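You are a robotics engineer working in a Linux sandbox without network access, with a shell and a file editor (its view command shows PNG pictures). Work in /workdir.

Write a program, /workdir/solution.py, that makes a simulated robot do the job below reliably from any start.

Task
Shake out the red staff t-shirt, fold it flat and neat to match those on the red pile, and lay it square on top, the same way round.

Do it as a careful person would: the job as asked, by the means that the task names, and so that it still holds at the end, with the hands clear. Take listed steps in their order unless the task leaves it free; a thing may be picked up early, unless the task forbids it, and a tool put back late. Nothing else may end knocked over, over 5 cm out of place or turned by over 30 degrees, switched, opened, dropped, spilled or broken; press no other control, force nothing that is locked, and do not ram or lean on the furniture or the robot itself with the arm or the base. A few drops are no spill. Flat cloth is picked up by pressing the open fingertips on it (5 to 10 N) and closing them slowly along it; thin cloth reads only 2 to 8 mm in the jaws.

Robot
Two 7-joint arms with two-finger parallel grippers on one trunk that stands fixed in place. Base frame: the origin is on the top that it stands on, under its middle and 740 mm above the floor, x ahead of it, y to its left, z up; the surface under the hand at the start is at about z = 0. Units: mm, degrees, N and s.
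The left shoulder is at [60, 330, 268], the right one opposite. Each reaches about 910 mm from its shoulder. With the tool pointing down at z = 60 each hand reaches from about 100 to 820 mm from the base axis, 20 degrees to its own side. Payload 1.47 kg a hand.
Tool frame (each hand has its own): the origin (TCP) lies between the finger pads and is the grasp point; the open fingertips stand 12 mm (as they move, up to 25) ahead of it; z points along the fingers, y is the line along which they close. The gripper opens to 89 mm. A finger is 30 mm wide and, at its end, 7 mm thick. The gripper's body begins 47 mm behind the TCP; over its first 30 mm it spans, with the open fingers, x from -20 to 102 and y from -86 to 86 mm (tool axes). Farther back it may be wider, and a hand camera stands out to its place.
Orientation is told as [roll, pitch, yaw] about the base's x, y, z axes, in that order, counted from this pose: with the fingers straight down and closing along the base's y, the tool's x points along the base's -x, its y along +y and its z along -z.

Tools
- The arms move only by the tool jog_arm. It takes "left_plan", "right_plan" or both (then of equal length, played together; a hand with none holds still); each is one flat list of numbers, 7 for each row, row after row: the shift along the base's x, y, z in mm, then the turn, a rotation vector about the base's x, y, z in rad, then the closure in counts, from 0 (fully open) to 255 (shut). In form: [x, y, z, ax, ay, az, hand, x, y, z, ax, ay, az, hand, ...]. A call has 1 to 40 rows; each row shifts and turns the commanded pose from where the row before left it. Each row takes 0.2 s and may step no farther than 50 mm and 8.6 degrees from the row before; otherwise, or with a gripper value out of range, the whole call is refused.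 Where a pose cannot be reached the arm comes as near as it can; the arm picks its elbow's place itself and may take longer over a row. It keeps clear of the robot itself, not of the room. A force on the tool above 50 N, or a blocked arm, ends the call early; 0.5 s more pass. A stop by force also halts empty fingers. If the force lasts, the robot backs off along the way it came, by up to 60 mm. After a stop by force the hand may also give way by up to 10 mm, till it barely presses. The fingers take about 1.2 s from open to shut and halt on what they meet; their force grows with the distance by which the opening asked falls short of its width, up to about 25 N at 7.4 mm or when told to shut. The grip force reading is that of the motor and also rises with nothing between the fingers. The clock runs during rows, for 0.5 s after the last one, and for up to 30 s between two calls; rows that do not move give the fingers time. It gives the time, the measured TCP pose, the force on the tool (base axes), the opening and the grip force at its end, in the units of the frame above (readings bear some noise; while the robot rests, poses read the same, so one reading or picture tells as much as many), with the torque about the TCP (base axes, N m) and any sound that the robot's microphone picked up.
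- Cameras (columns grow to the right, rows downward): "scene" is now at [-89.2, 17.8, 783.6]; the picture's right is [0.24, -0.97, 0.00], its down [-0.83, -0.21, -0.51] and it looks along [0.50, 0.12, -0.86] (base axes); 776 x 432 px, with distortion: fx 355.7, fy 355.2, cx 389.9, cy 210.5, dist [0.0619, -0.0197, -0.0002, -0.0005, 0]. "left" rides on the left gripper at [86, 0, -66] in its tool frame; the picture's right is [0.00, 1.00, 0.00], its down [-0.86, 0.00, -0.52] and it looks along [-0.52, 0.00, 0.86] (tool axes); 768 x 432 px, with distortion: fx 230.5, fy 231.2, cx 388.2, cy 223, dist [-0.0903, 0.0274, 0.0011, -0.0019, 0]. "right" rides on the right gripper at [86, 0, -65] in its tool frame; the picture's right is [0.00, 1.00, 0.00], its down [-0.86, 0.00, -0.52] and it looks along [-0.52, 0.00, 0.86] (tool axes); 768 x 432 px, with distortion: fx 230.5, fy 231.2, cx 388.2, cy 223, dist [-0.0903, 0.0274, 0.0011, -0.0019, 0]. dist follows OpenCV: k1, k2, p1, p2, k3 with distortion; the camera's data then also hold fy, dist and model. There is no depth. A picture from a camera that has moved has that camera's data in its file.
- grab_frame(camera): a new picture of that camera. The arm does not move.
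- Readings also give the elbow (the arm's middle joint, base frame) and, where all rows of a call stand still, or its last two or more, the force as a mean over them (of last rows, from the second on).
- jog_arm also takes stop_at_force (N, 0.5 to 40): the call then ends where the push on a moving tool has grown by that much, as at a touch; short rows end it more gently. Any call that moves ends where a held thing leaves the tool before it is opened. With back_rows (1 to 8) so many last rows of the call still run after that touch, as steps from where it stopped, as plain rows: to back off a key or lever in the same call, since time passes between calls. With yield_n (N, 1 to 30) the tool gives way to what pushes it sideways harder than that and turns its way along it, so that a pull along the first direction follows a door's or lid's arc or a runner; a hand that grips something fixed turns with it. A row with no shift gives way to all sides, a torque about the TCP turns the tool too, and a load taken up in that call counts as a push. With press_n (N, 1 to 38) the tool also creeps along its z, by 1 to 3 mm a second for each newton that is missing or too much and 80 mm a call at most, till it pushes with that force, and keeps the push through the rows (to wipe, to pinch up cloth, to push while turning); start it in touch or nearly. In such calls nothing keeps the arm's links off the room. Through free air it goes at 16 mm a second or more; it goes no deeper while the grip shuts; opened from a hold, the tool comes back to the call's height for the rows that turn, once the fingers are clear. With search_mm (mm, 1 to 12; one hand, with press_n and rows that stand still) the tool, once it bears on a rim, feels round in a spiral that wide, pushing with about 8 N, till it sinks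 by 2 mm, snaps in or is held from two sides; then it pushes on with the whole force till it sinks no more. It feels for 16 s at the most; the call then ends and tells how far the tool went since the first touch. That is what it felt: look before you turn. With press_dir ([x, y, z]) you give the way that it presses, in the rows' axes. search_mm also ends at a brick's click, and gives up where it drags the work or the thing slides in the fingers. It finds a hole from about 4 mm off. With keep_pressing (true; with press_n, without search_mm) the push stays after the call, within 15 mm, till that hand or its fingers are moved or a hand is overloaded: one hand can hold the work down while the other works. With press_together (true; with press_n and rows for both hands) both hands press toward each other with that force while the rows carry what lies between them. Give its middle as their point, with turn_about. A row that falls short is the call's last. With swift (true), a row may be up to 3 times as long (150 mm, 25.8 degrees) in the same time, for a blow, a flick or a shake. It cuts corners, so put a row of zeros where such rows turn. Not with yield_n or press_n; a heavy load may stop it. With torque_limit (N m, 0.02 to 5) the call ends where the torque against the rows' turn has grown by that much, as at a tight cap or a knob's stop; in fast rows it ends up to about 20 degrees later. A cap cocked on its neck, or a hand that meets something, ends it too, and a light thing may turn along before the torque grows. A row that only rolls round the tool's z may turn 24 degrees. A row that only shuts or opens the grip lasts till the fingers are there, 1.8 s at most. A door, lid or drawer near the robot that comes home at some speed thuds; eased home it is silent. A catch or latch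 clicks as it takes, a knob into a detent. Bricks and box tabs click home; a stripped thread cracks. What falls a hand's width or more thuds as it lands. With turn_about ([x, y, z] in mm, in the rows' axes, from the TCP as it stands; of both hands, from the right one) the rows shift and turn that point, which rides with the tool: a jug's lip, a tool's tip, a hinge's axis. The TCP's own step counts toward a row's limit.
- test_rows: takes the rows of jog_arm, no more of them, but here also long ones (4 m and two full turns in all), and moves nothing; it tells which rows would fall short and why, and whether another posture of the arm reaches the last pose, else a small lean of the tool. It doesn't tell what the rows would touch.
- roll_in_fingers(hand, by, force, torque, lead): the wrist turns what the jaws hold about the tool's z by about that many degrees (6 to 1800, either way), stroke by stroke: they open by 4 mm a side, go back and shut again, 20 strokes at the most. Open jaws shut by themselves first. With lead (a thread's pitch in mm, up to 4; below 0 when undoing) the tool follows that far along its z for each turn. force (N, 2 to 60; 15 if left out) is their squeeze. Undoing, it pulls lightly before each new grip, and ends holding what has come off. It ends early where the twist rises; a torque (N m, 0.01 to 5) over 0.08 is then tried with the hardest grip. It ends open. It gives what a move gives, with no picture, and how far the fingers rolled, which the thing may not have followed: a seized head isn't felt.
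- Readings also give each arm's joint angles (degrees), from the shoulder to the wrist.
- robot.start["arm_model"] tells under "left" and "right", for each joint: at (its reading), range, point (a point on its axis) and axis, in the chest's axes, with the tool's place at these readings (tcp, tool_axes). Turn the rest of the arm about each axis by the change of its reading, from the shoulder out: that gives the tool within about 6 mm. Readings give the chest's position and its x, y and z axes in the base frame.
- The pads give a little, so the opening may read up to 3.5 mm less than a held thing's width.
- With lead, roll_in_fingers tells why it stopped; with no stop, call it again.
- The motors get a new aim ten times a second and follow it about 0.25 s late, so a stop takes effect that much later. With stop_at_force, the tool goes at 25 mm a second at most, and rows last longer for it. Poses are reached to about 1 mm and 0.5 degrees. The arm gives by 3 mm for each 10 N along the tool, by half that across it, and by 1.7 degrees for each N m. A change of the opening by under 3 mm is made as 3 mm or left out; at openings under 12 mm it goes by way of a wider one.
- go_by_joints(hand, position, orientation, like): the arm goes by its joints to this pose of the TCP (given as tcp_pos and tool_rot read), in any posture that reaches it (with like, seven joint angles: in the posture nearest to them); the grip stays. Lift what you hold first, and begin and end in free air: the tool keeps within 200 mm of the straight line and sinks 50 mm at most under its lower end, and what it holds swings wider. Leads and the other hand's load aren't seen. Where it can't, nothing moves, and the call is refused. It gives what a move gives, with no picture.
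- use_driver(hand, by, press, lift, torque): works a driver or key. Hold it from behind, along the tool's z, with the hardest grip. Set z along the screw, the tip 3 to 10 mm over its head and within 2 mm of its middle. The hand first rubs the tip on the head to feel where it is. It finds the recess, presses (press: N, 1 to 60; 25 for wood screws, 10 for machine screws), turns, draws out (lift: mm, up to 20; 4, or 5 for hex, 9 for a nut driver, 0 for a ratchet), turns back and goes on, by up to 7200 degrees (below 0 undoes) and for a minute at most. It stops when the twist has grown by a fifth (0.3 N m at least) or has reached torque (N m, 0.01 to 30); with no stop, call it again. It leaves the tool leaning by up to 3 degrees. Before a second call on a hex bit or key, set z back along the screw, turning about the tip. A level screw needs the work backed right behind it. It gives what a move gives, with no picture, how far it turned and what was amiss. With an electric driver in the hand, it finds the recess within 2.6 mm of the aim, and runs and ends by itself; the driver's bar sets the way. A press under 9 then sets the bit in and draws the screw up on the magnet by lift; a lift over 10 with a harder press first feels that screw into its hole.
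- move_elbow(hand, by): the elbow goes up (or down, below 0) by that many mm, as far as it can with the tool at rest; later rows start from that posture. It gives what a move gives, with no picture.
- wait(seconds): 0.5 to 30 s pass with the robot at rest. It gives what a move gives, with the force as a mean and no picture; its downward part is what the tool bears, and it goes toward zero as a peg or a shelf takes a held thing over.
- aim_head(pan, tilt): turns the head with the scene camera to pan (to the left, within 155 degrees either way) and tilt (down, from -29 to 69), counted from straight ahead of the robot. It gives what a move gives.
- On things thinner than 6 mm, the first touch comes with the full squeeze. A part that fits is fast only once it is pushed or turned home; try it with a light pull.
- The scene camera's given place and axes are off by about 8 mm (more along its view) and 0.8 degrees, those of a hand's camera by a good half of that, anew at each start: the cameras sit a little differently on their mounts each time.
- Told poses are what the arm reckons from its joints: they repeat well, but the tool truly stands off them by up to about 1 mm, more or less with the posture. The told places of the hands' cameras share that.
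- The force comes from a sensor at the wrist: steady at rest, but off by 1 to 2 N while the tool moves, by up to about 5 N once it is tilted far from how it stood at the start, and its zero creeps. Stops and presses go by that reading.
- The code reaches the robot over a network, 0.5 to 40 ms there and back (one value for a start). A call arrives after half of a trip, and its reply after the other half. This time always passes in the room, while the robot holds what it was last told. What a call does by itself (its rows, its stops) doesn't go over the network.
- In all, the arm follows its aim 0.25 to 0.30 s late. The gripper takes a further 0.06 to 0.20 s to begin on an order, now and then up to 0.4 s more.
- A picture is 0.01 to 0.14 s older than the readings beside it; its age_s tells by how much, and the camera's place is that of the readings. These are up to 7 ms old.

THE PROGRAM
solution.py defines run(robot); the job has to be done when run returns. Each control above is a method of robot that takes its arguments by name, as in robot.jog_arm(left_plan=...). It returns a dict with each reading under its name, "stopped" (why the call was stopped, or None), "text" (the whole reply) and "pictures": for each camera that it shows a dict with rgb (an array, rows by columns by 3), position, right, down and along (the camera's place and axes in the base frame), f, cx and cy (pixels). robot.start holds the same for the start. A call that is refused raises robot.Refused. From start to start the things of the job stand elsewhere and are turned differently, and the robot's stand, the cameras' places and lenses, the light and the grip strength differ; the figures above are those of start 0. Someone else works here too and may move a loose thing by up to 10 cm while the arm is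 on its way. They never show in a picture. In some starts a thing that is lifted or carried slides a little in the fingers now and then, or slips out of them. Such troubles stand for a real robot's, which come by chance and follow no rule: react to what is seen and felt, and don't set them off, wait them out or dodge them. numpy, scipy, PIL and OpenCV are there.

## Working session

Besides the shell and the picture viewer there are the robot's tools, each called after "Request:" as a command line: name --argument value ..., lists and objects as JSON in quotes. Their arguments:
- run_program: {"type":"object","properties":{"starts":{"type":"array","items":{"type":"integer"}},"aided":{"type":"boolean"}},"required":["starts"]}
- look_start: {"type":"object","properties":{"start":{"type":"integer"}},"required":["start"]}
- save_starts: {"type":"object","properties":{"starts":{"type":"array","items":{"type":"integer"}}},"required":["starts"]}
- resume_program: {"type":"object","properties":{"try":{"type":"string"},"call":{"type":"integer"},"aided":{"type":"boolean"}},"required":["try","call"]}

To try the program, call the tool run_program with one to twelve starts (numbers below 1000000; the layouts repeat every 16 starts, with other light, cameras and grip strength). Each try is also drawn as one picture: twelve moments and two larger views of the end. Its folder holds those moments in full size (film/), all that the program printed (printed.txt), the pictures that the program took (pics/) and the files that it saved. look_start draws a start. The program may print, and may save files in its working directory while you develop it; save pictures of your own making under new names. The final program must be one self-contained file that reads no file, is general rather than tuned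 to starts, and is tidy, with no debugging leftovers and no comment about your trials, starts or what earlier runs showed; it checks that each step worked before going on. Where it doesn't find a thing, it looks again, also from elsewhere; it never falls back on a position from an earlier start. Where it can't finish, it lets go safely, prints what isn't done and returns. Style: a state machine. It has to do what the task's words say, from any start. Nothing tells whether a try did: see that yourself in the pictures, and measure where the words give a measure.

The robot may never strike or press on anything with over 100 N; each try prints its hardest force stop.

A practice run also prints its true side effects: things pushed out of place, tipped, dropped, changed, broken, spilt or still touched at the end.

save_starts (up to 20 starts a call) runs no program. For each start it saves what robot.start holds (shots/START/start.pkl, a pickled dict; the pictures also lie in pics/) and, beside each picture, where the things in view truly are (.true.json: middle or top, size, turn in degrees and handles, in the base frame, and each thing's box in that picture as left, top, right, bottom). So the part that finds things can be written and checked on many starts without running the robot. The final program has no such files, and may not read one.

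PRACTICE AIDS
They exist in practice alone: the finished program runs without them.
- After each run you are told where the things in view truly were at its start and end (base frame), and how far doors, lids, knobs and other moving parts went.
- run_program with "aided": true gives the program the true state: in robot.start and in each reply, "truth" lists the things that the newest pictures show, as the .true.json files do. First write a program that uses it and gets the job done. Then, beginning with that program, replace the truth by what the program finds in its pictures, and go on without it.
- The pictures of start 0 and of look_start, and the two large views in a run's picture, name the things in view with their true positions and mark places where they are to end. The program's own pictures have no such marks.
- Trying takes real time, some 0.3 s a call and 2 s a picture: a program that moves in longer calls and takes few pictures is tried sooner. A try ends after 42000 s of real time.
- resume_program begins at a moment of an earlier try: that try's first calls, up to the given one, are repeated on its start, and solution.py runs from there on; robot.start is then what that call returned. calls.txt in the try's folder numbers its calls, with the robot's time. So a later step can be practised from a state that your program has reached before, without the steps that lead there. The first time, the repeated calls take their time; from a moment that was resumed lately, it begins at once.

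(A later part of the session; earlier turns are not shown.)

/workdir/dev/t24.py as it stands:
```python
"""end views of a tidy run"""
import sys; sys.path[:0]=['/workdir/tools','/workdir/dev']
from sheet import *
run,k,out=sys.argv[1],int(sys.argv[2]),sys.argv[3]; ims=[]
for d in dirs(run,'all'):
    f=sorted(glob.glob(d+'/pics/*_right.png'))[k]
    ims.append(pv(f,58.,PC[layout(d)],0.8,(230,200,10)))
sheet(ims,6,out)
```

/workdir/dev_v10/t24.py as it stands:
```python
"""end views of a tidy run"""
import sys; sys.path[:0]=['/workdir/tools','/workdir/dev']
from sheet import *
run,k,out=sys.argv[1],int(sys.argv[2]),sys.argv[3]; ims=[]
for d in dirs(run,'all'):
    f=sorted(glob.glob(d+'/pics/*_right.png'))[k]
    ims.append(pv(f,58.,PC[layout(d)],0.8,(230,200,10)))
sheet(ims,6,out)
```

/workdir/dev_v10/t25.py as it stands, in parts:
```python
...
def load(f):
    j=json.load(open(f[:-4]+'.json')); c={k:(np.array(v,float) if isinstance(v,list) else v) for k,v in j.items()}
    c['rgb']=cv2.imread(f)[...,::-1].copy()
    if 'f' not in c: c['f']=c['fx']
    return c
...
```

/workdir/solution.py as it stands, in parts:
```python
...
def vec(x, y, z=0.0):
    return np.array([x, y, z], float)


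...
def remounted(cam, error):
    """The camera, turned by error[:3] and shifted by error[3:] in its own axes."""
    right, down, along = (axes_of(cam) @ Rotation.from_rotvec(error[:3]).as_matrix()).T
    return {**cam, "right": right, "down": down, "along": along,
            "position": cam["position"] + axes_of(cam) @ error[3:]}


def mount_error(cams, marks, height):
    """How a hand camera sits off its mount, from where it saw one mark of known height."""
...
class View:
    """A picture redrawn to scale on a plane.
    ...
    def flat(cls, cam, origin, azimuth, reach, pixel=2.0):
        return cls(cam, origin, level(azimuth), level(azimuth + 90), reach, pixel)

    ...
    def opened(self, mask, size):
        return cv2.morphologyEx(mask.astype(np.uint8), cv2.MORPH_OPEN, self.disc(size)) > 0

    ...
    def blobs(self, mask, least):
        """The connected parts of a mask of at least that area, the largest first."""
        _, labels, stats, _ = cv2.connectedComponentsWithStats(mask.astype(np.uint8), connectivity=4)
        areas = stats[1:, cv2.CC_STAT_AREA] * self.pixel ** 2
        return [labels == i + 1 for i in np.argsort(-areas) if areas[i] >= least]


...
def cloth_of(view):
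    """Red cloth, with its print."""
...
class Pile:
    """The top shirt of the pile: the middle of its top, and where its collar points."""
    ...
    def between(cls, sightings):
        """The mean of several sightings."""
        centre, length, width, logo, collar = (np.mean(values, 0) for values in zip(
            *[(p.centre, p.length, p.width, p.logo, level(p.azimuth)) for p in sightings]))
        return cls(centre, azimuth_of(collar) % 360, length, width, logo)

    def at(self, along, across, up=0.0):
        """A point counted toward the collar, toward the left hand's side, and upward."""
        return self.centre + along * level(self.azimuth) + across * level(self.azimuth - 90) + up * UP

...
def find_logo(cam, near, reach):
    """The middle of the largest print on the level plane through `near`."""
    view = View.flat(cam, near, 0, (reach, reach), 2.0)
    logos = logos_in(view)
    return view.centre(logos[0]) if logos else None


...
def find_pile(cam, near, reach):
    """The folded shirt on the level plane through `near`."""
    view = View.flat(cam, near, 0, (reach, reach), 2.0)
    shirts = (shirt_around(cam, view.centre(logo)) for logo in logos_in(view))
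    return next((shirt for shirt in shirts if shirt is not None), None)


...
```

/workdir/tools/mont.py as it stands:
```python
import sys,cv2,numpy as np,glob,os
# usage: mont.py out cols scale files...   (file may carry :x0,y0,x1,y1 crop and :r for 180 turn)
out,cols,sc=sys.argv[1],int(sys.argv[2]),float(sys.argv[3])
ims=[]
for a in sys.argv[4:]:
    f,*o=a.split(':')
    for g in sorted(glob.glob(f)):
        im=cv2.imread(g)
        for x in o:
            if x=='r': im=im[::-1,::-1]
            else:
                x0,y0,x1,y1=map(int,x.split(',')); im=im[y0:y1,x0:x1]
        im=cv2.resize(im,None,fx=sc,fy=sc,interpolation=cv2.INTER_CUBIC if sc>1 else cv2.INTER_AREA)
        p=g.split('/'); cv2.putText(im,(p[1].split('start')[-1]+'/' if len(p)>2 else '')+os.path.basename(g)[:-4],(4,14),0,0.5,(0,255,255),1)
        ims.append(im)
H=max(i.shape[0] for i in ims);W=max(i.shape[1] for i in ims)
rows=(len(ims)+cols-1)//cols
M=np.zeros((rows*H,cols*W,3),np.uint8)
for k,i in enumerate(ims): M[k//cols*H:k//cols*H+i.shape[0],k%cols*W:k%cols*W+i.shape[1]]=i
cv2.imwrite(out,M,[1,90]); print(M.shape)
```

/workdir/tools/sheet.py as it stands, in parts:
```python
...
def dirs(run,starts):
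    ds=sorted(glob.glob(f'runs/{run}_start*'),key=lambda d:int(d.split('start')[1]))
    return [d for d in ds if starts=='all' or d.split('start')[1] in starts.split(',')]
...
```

```bash
cd /workdir; python dev/t25.py 048 384,386,387,389,390,392,393,394,395,396,397; python dev/t26.py 048 2>&1 | tail -16; python dev/t24.py 048 -2 viz/c.png; python dev/t24.py 048 -1 viz/d.png; ls runs/048_start385/pics/*.png | xargs -n1 basename | head -60 | tr '\n' ' '
```

```text
384 pile 344x271 stack 348x290 off 4,1 turn -1.5 collar 2 (pile 6) logo 27,-5 jut 8 h 18/24/32
     out: far [ 4 10 14 15 18] near [10 16 15 14 14] fold [0 2 2 2 0] collar [18 14 21 10 27]
386 pile 349x277 stack 361x288 off 5,2 turn -1.1 collar 5 (pile 9) logo 27,-19 jut 6 h 20/28/36
     out: far [12 10 10 10 12] near [-2 10 12 10  8] fold [0 0 0 0 4] collar [12  3 18 18 33]
387 pile 349x277 stack 354x292 off 3,3 turn -0.6 collar -10 (pile -6) logo 19,1 jut 6 h 18/26/34
     out: far [10 15 14 12 15] near [10 14 14 12 12] fold [0 0 2 2 0] collar [16 16 12  9 20]
389 pile 346x274 stack 353x275 off 0,3 turn 0.6 collar -5 (pile -3) logo 19,2 jut 6 h 18/26/34
     out: far [12 12  9  4  4] near [4 9 9 4 3] fold [2 0 0 3 8] collar [15 16 12 12 20]
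390 pile 345x274 stack 359x276 off -7,1 turn 0.4 collar -5 (pile -4) logo 9,-11 jut 10 h 18/26/32
     out: far [ 9 10  8  6  3] near [ 6 12 12  8  8] fold [ 2  0  4 14 18] collar [-2  6  4  6 15]
392 pile 345x274 stack 348x285 off 3,5 turn -1.4 collar 13 (pile 21) logo 18,-10 jut 9 h 20/24/28
     out: far [ 9 12 15 15 16] near [ 0 14  9  2  6] fold [2 0 3 2 0] collar [ 9 -8  6  8 24]
393 pile 350x278 stack 356x284 off 2,3 turn 0.9 collar -6 (pile -4) logo 17,-11 jut 3 h 24/30/36
     out: far [ 9 12 12 10  8] near [-4  9 10  9  6] fold [-2  0  0  3  6] collar [ 6 15  6  3 15]
394 pile 349x275 stack 352x287 off 4,1 turn -2.1 collar 10 (pile 14) logo 19,-10 jut 4 h 20/26/34
     out: far [ 4 10 12 12  9] near [20 22 16 10  8] fold [0 2 2 2 0] collar [14  2 10  8 30]
395 pile 349x277 stack 356x283 off -1,4 turn -0.2 collar 3 (pile 8) logo 11,-19 jut 4 h 22/28/42
     out: far [15 15 12 12  9] near [-3  8  8  6  4] fold [ 0  2  2  0 -2] collar [-2 -3  3  9 21]
396 pile 341x268 stack 344x279 off -1,5 turn -0.3 collar -0 (pile 6) logo 13,-15 jut 3 h 18/24/30
     out: far [16 16 15 14 12] near [ 8 15 14  8  4] fold [2 3 3 2 4] collar [ 6  4  8 10 24]
397 pile 341x269 stack 355x277 off 1,3 turn 0.5 collar -12 (pile -11) logo 15,6 jut 4 h 18/24/34
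     out: far [ 9 14 10  8 10] near [ 9 14 14  9  9] fold [ 0  2  2 10  6] collar [18 18 15  9 15]
384  81 hangs 1 drop 377 aside  -16 spread   47  107 doubled  -61  103 skew    5 | logo -42  -5 col   6 near [133 142 150] far [137 142 143] fold [168 158 161]
385  81 hangs 1 drop 409 aside  -79 spread   61   53 doubled  -67  109 skew  -18 | logo -52  21 col nan near [140 146 145] far [137 144 125] fold [168 160 160]
386 100 hangs 1 drop 366 aside    9 spread   33  140 doubled  -57  101 skew   26 | logo -45 -20 col   9 near [144 142 150] far [128 142 142] fold [173 167 176]
387  78 hangs 1 drop 406 aside  -15 spread   66  123 doubled  -68   98 skew   -4 | logo -53  -1 col  -6 near [145 145 150] far [137 142 144] fold [172 162 170]
389  97 hangs 2 drop 379 aside  -19 spread   43  109 doubled  -65   98 skew   -4 | logo -52   2 col  -2 near [144 139 138] far [131 136 134] fold [173 167 176]
390  84 hangs 1 drop 368 aside   10 spread   38  136 doubled  -62  103 skew   17 | logo -62 -11 col  -4 near [140 138 136] far [132 138 138] fold [173 174 188]
392  77 hangs 1 drop 366 aside    7 spread   41  143 doubled  -67  106 skew   23 | logo -52  -9 col  22 near [139 145 151] far [128 137 137] fold [168 162 166]
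393  80 hangs 1 drop 396 aside   15 spread   56  143 doubled  -65   98 skew    7 | logo -56 -12 col  -4 near [142 144 144] far [125 140 140] fold [172 167 180]
394  78 hangs 1 drop 409 aside    9 spread   58  138 doubled  -70   95 skew   17 | logo -53 -10 col  15 near [138 144 144] far [146 144 140] fold [173 162 158]
395  79 hangs 1 drop 396 aside    0 spread   53  135 doubled  -73   98 skew   20 | logo -62 -20 col   8 near [145 144 145] far [125 136 137] fold [179 168 172]
396  81 hangs 1 drop 393 aside   19 spread   41  143 doubled  -58  103 skew   26 | logo -57 -16 col   6 near [145 142 140] far [131 137 134] fold [168 166 170]
397  83 hangs 1 drop 360 aside    2 spread   40  133 doubled  -60  101 skew  -13 | logo -54   7 col -10 near [138 139 139] far [132 137 137] fold [176 172 178]
(738, 1926, 3)
(738, 1926, 3)
000_left.png 000_right.png 000_scene.png 003_scene.png 005_right.png 008_right.png 010_right.png 013_right.png 022_scene.png 023_scene.png 026_right.png 032_left.png 035_scene.png 037_left.png 055_scene.png 061_scene.png 063_right.png 081_scene.png 084_scene.png 091_right.png 092_left.png 109_right.png 117_scene.png 124_right.png 127_right.png 142_right.png 145_right.png 160_right.png 163_right.png 168_scene.png 177_left.png 179_scene.png 181_left.png 194_scene.png 199_left.png 203_scene.png 205_left.png 218_scene.png 223_left.png 227_scene.png 229_left.png 243_scene.png 248_left.png 251_scene.png 253_left.png 267_scene.png 272_left.png 275_scene.png 277_left.png 290_scene.png 295_left.png 298_scene.png 300_left.png 314_scene.png 319_scene.png 321_right.png 328_scene.png 330_scene.png 338_scene.png 339_scene.png xargs: basename: terminated by signal 13
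```

View /workdir/viz/c.png

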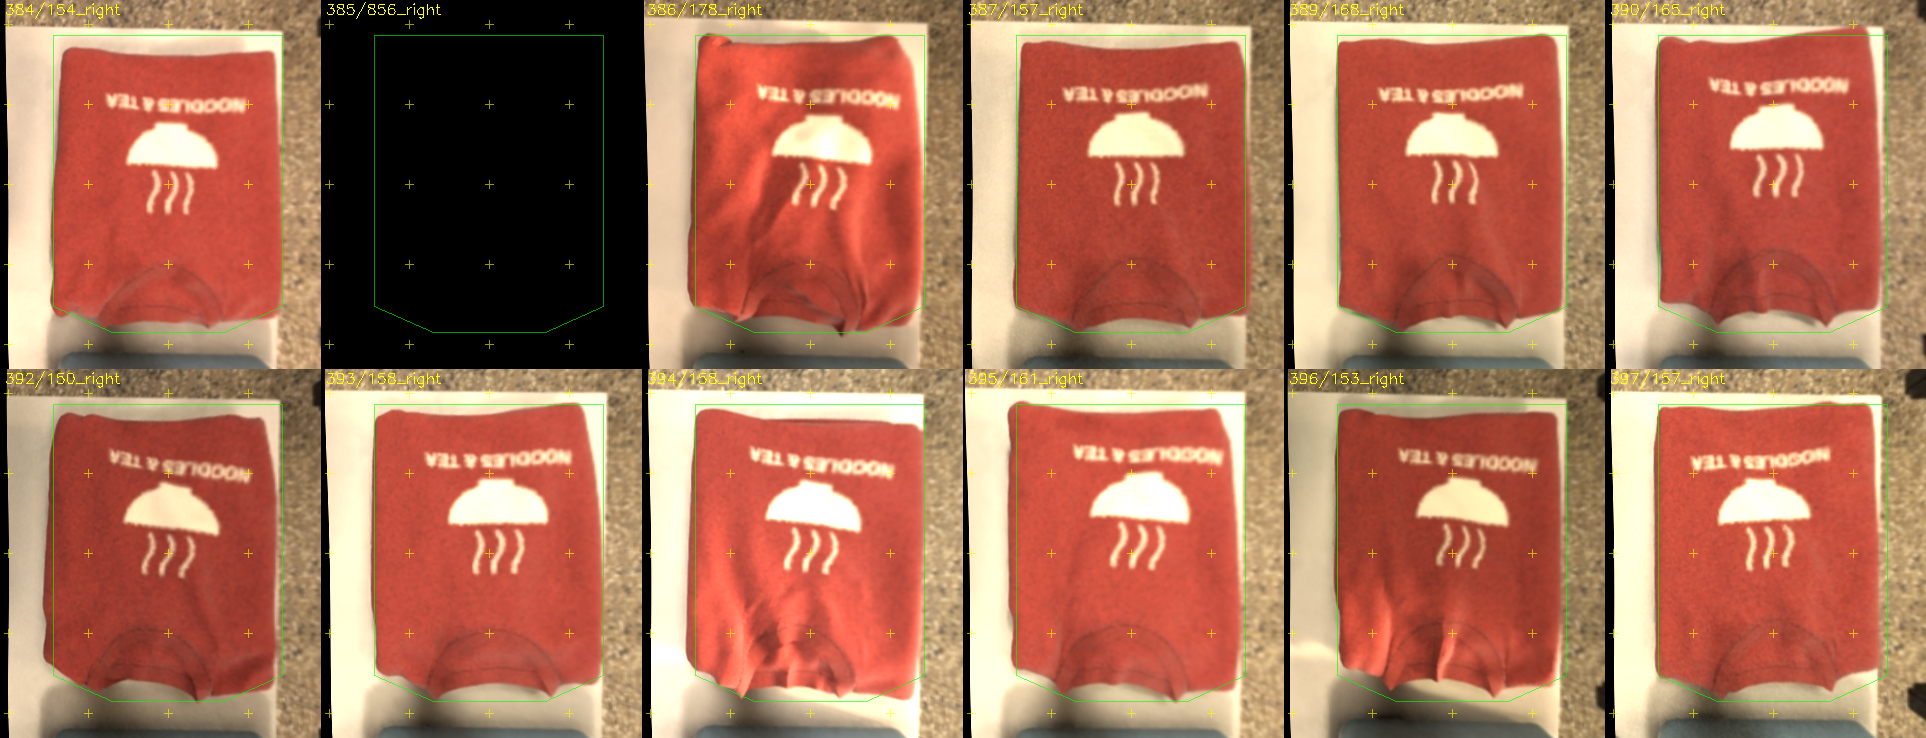

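View /workdir/viz/d.png

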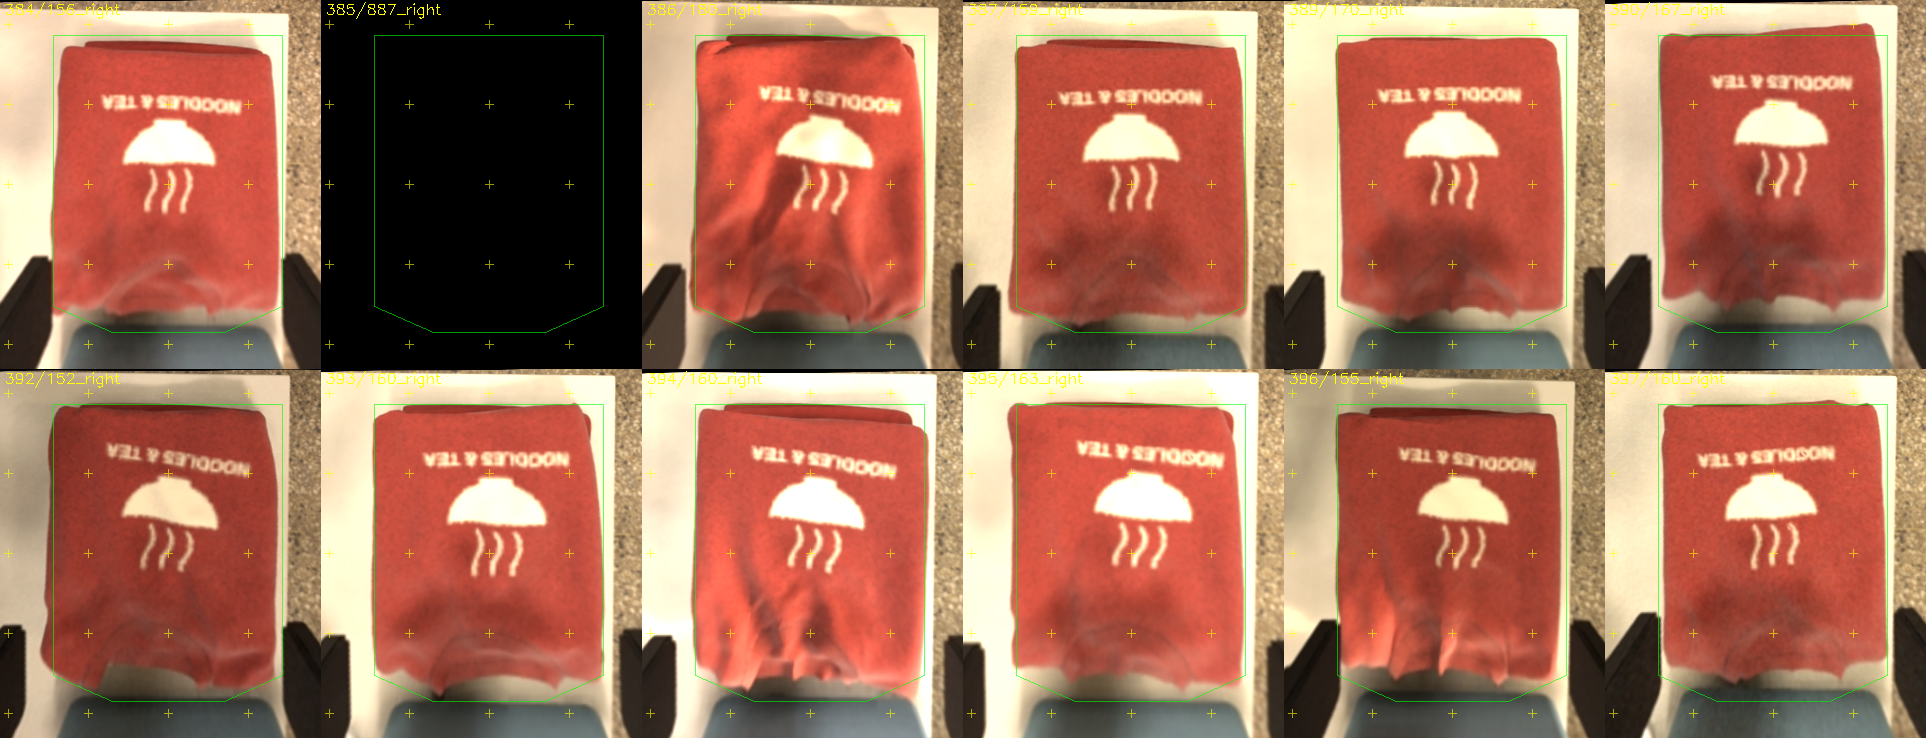

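```bash
cd /workdir && P=runs/048_start385/pics; python tools/mont.py viz/a.png 3 0.75 $P/{037_left,055_scene,081_scene,091_right,160_right,330_scene}.png
cat > dev/t31.py <<'EOF'
"""how far each packet reaches past the pile's own outline, at the packet's true edge height"""
import sys; sys.path[:0]=['/workdir','/workdir/tools','/workdir/dev']
from t25 import *
for d in dirs('048','384,386,387,389,390,392,393,394,395,396,397'):
    fs=sorted(glob.glob(d+'/pics/*_right.png'))[1:]
    rough=S.find_pile(load(sorted(glob.glob(d+'/pics/*_scene.png'))[1]),S.vec(450,0,35),550)
    cams=[load(f) for f in fs[:4]]; near=S.vec(*rough.logo[:2],38)
    err=S.mount_error(cams,[S.find_logo(c,near,150) for c in cams],38); cams=[S.remounted(c,err) for c in cams]
    pile=S.Pile.between([S.find_pile(c,near,150) for c in cams[:2]]); end=[S.remounted(load(f),err) for f in fs[-2:]]
    def mask(c,up):
        v=S.View.flat(c,pile.at(0,0,up),pile.azimuth,(260,220),1.0); return v,v.blobs(v.opened(S.cloth_of(v),6),0)[0]
    v,m0=mask(cams[0],-3); hull=np.zeros(m0.shape,np.uint8); cv2.fillConvexPoly(hull,cv2.convexHull(cv2.findNonZero(m0.astype(np.uint8))),1)
    dist=cv2.distanceTransform(1-hull,cv2.DIST_L2,5); m1=mask(end[0],18)[1]; k=np.unravel_index((dist*m1).argmax(),m1.shape)
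    ext=lambda m:np.array([-v.s[m].min(),v.s[m].max(),-v.t[m].min(),v.t[m].max()])
    print(d[-3:],'past outline %.0f at'%dist[k],int(v.s[k]),int(-v.t[k]),' four edges',(ext(m1)-ext(m0)).astype(int))
EOF
python dev/t31.py; cmp solution.py final_v11.py && cmp solution.py runs/048_start384/solution.py && echo "solution.py is the tested file"; grep -n "open(\|VAR\|note(\|truth" solution.py
```

```text
(648, 1746, 3)
384 past outline 25 at 175 -131  four edges [ 1  9 14  8]
386 past outline 27 at 185 -121  four edges [ 7 18 11  4]
387 past outline 19 at 166 -141  four edges [ 1 11 13  6]
389 past outline 14 at 166 -128  four edges [ 8 10  6 -1]
390 past outline 25 at -191 -119  four edges [20  4  3  3]
392 past outline 18 at 172 -124  four edges [ 3  8 14  1]
393 past outline 15 at 168 -130  four edges [8 6 6 3]
394 past outline 33 at 185 -129  four edges [ 2  7 11  8]
395 past outline 20 at 175 -126  four edges [12  6  7  2]
396 past outline 22 at 172 -123  four edges [ 6  8 11  2]
397 past outline 18 at -180 -123  four edges [12 15  7  4]
solution.py is the tested file
```

View /workdir/viz/a.png

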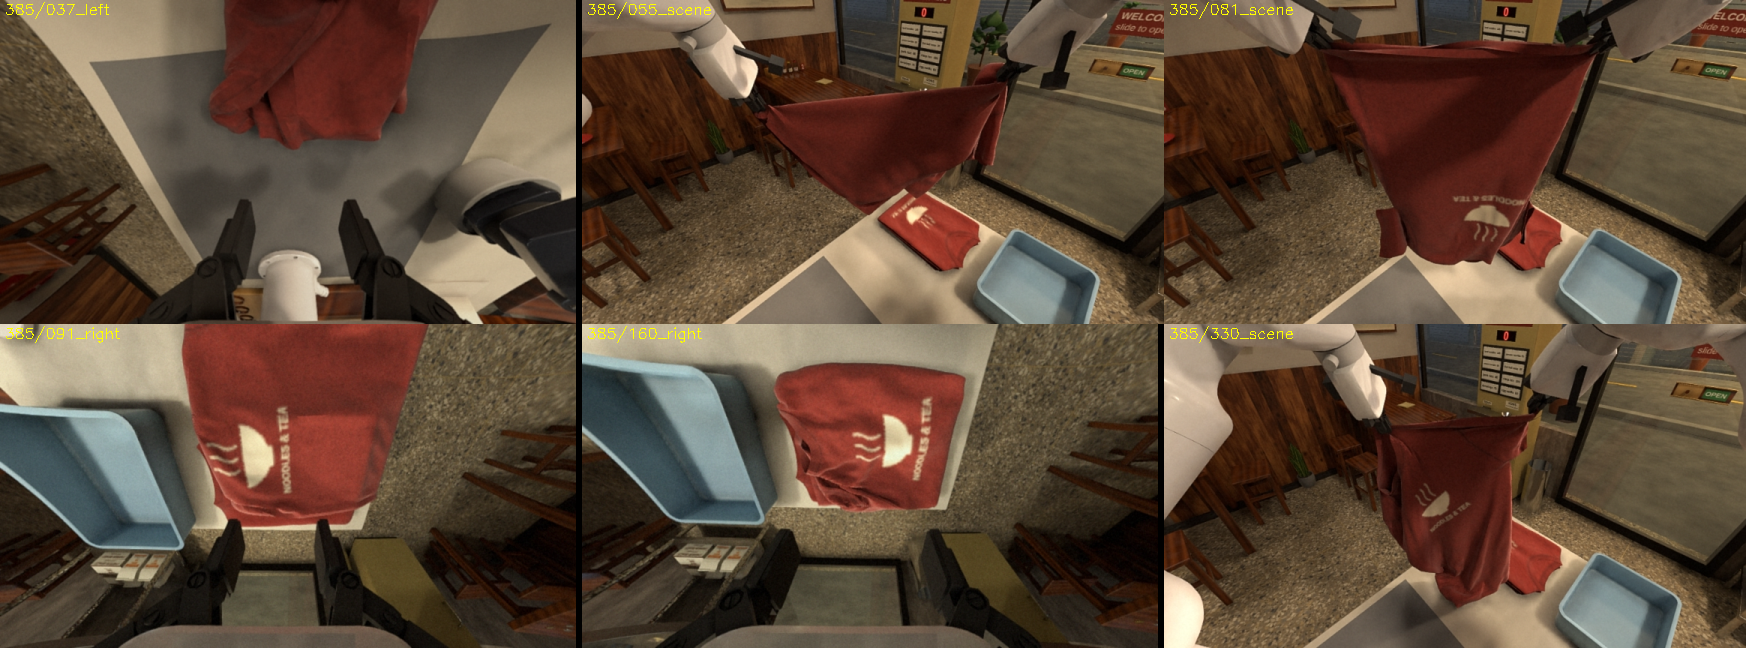

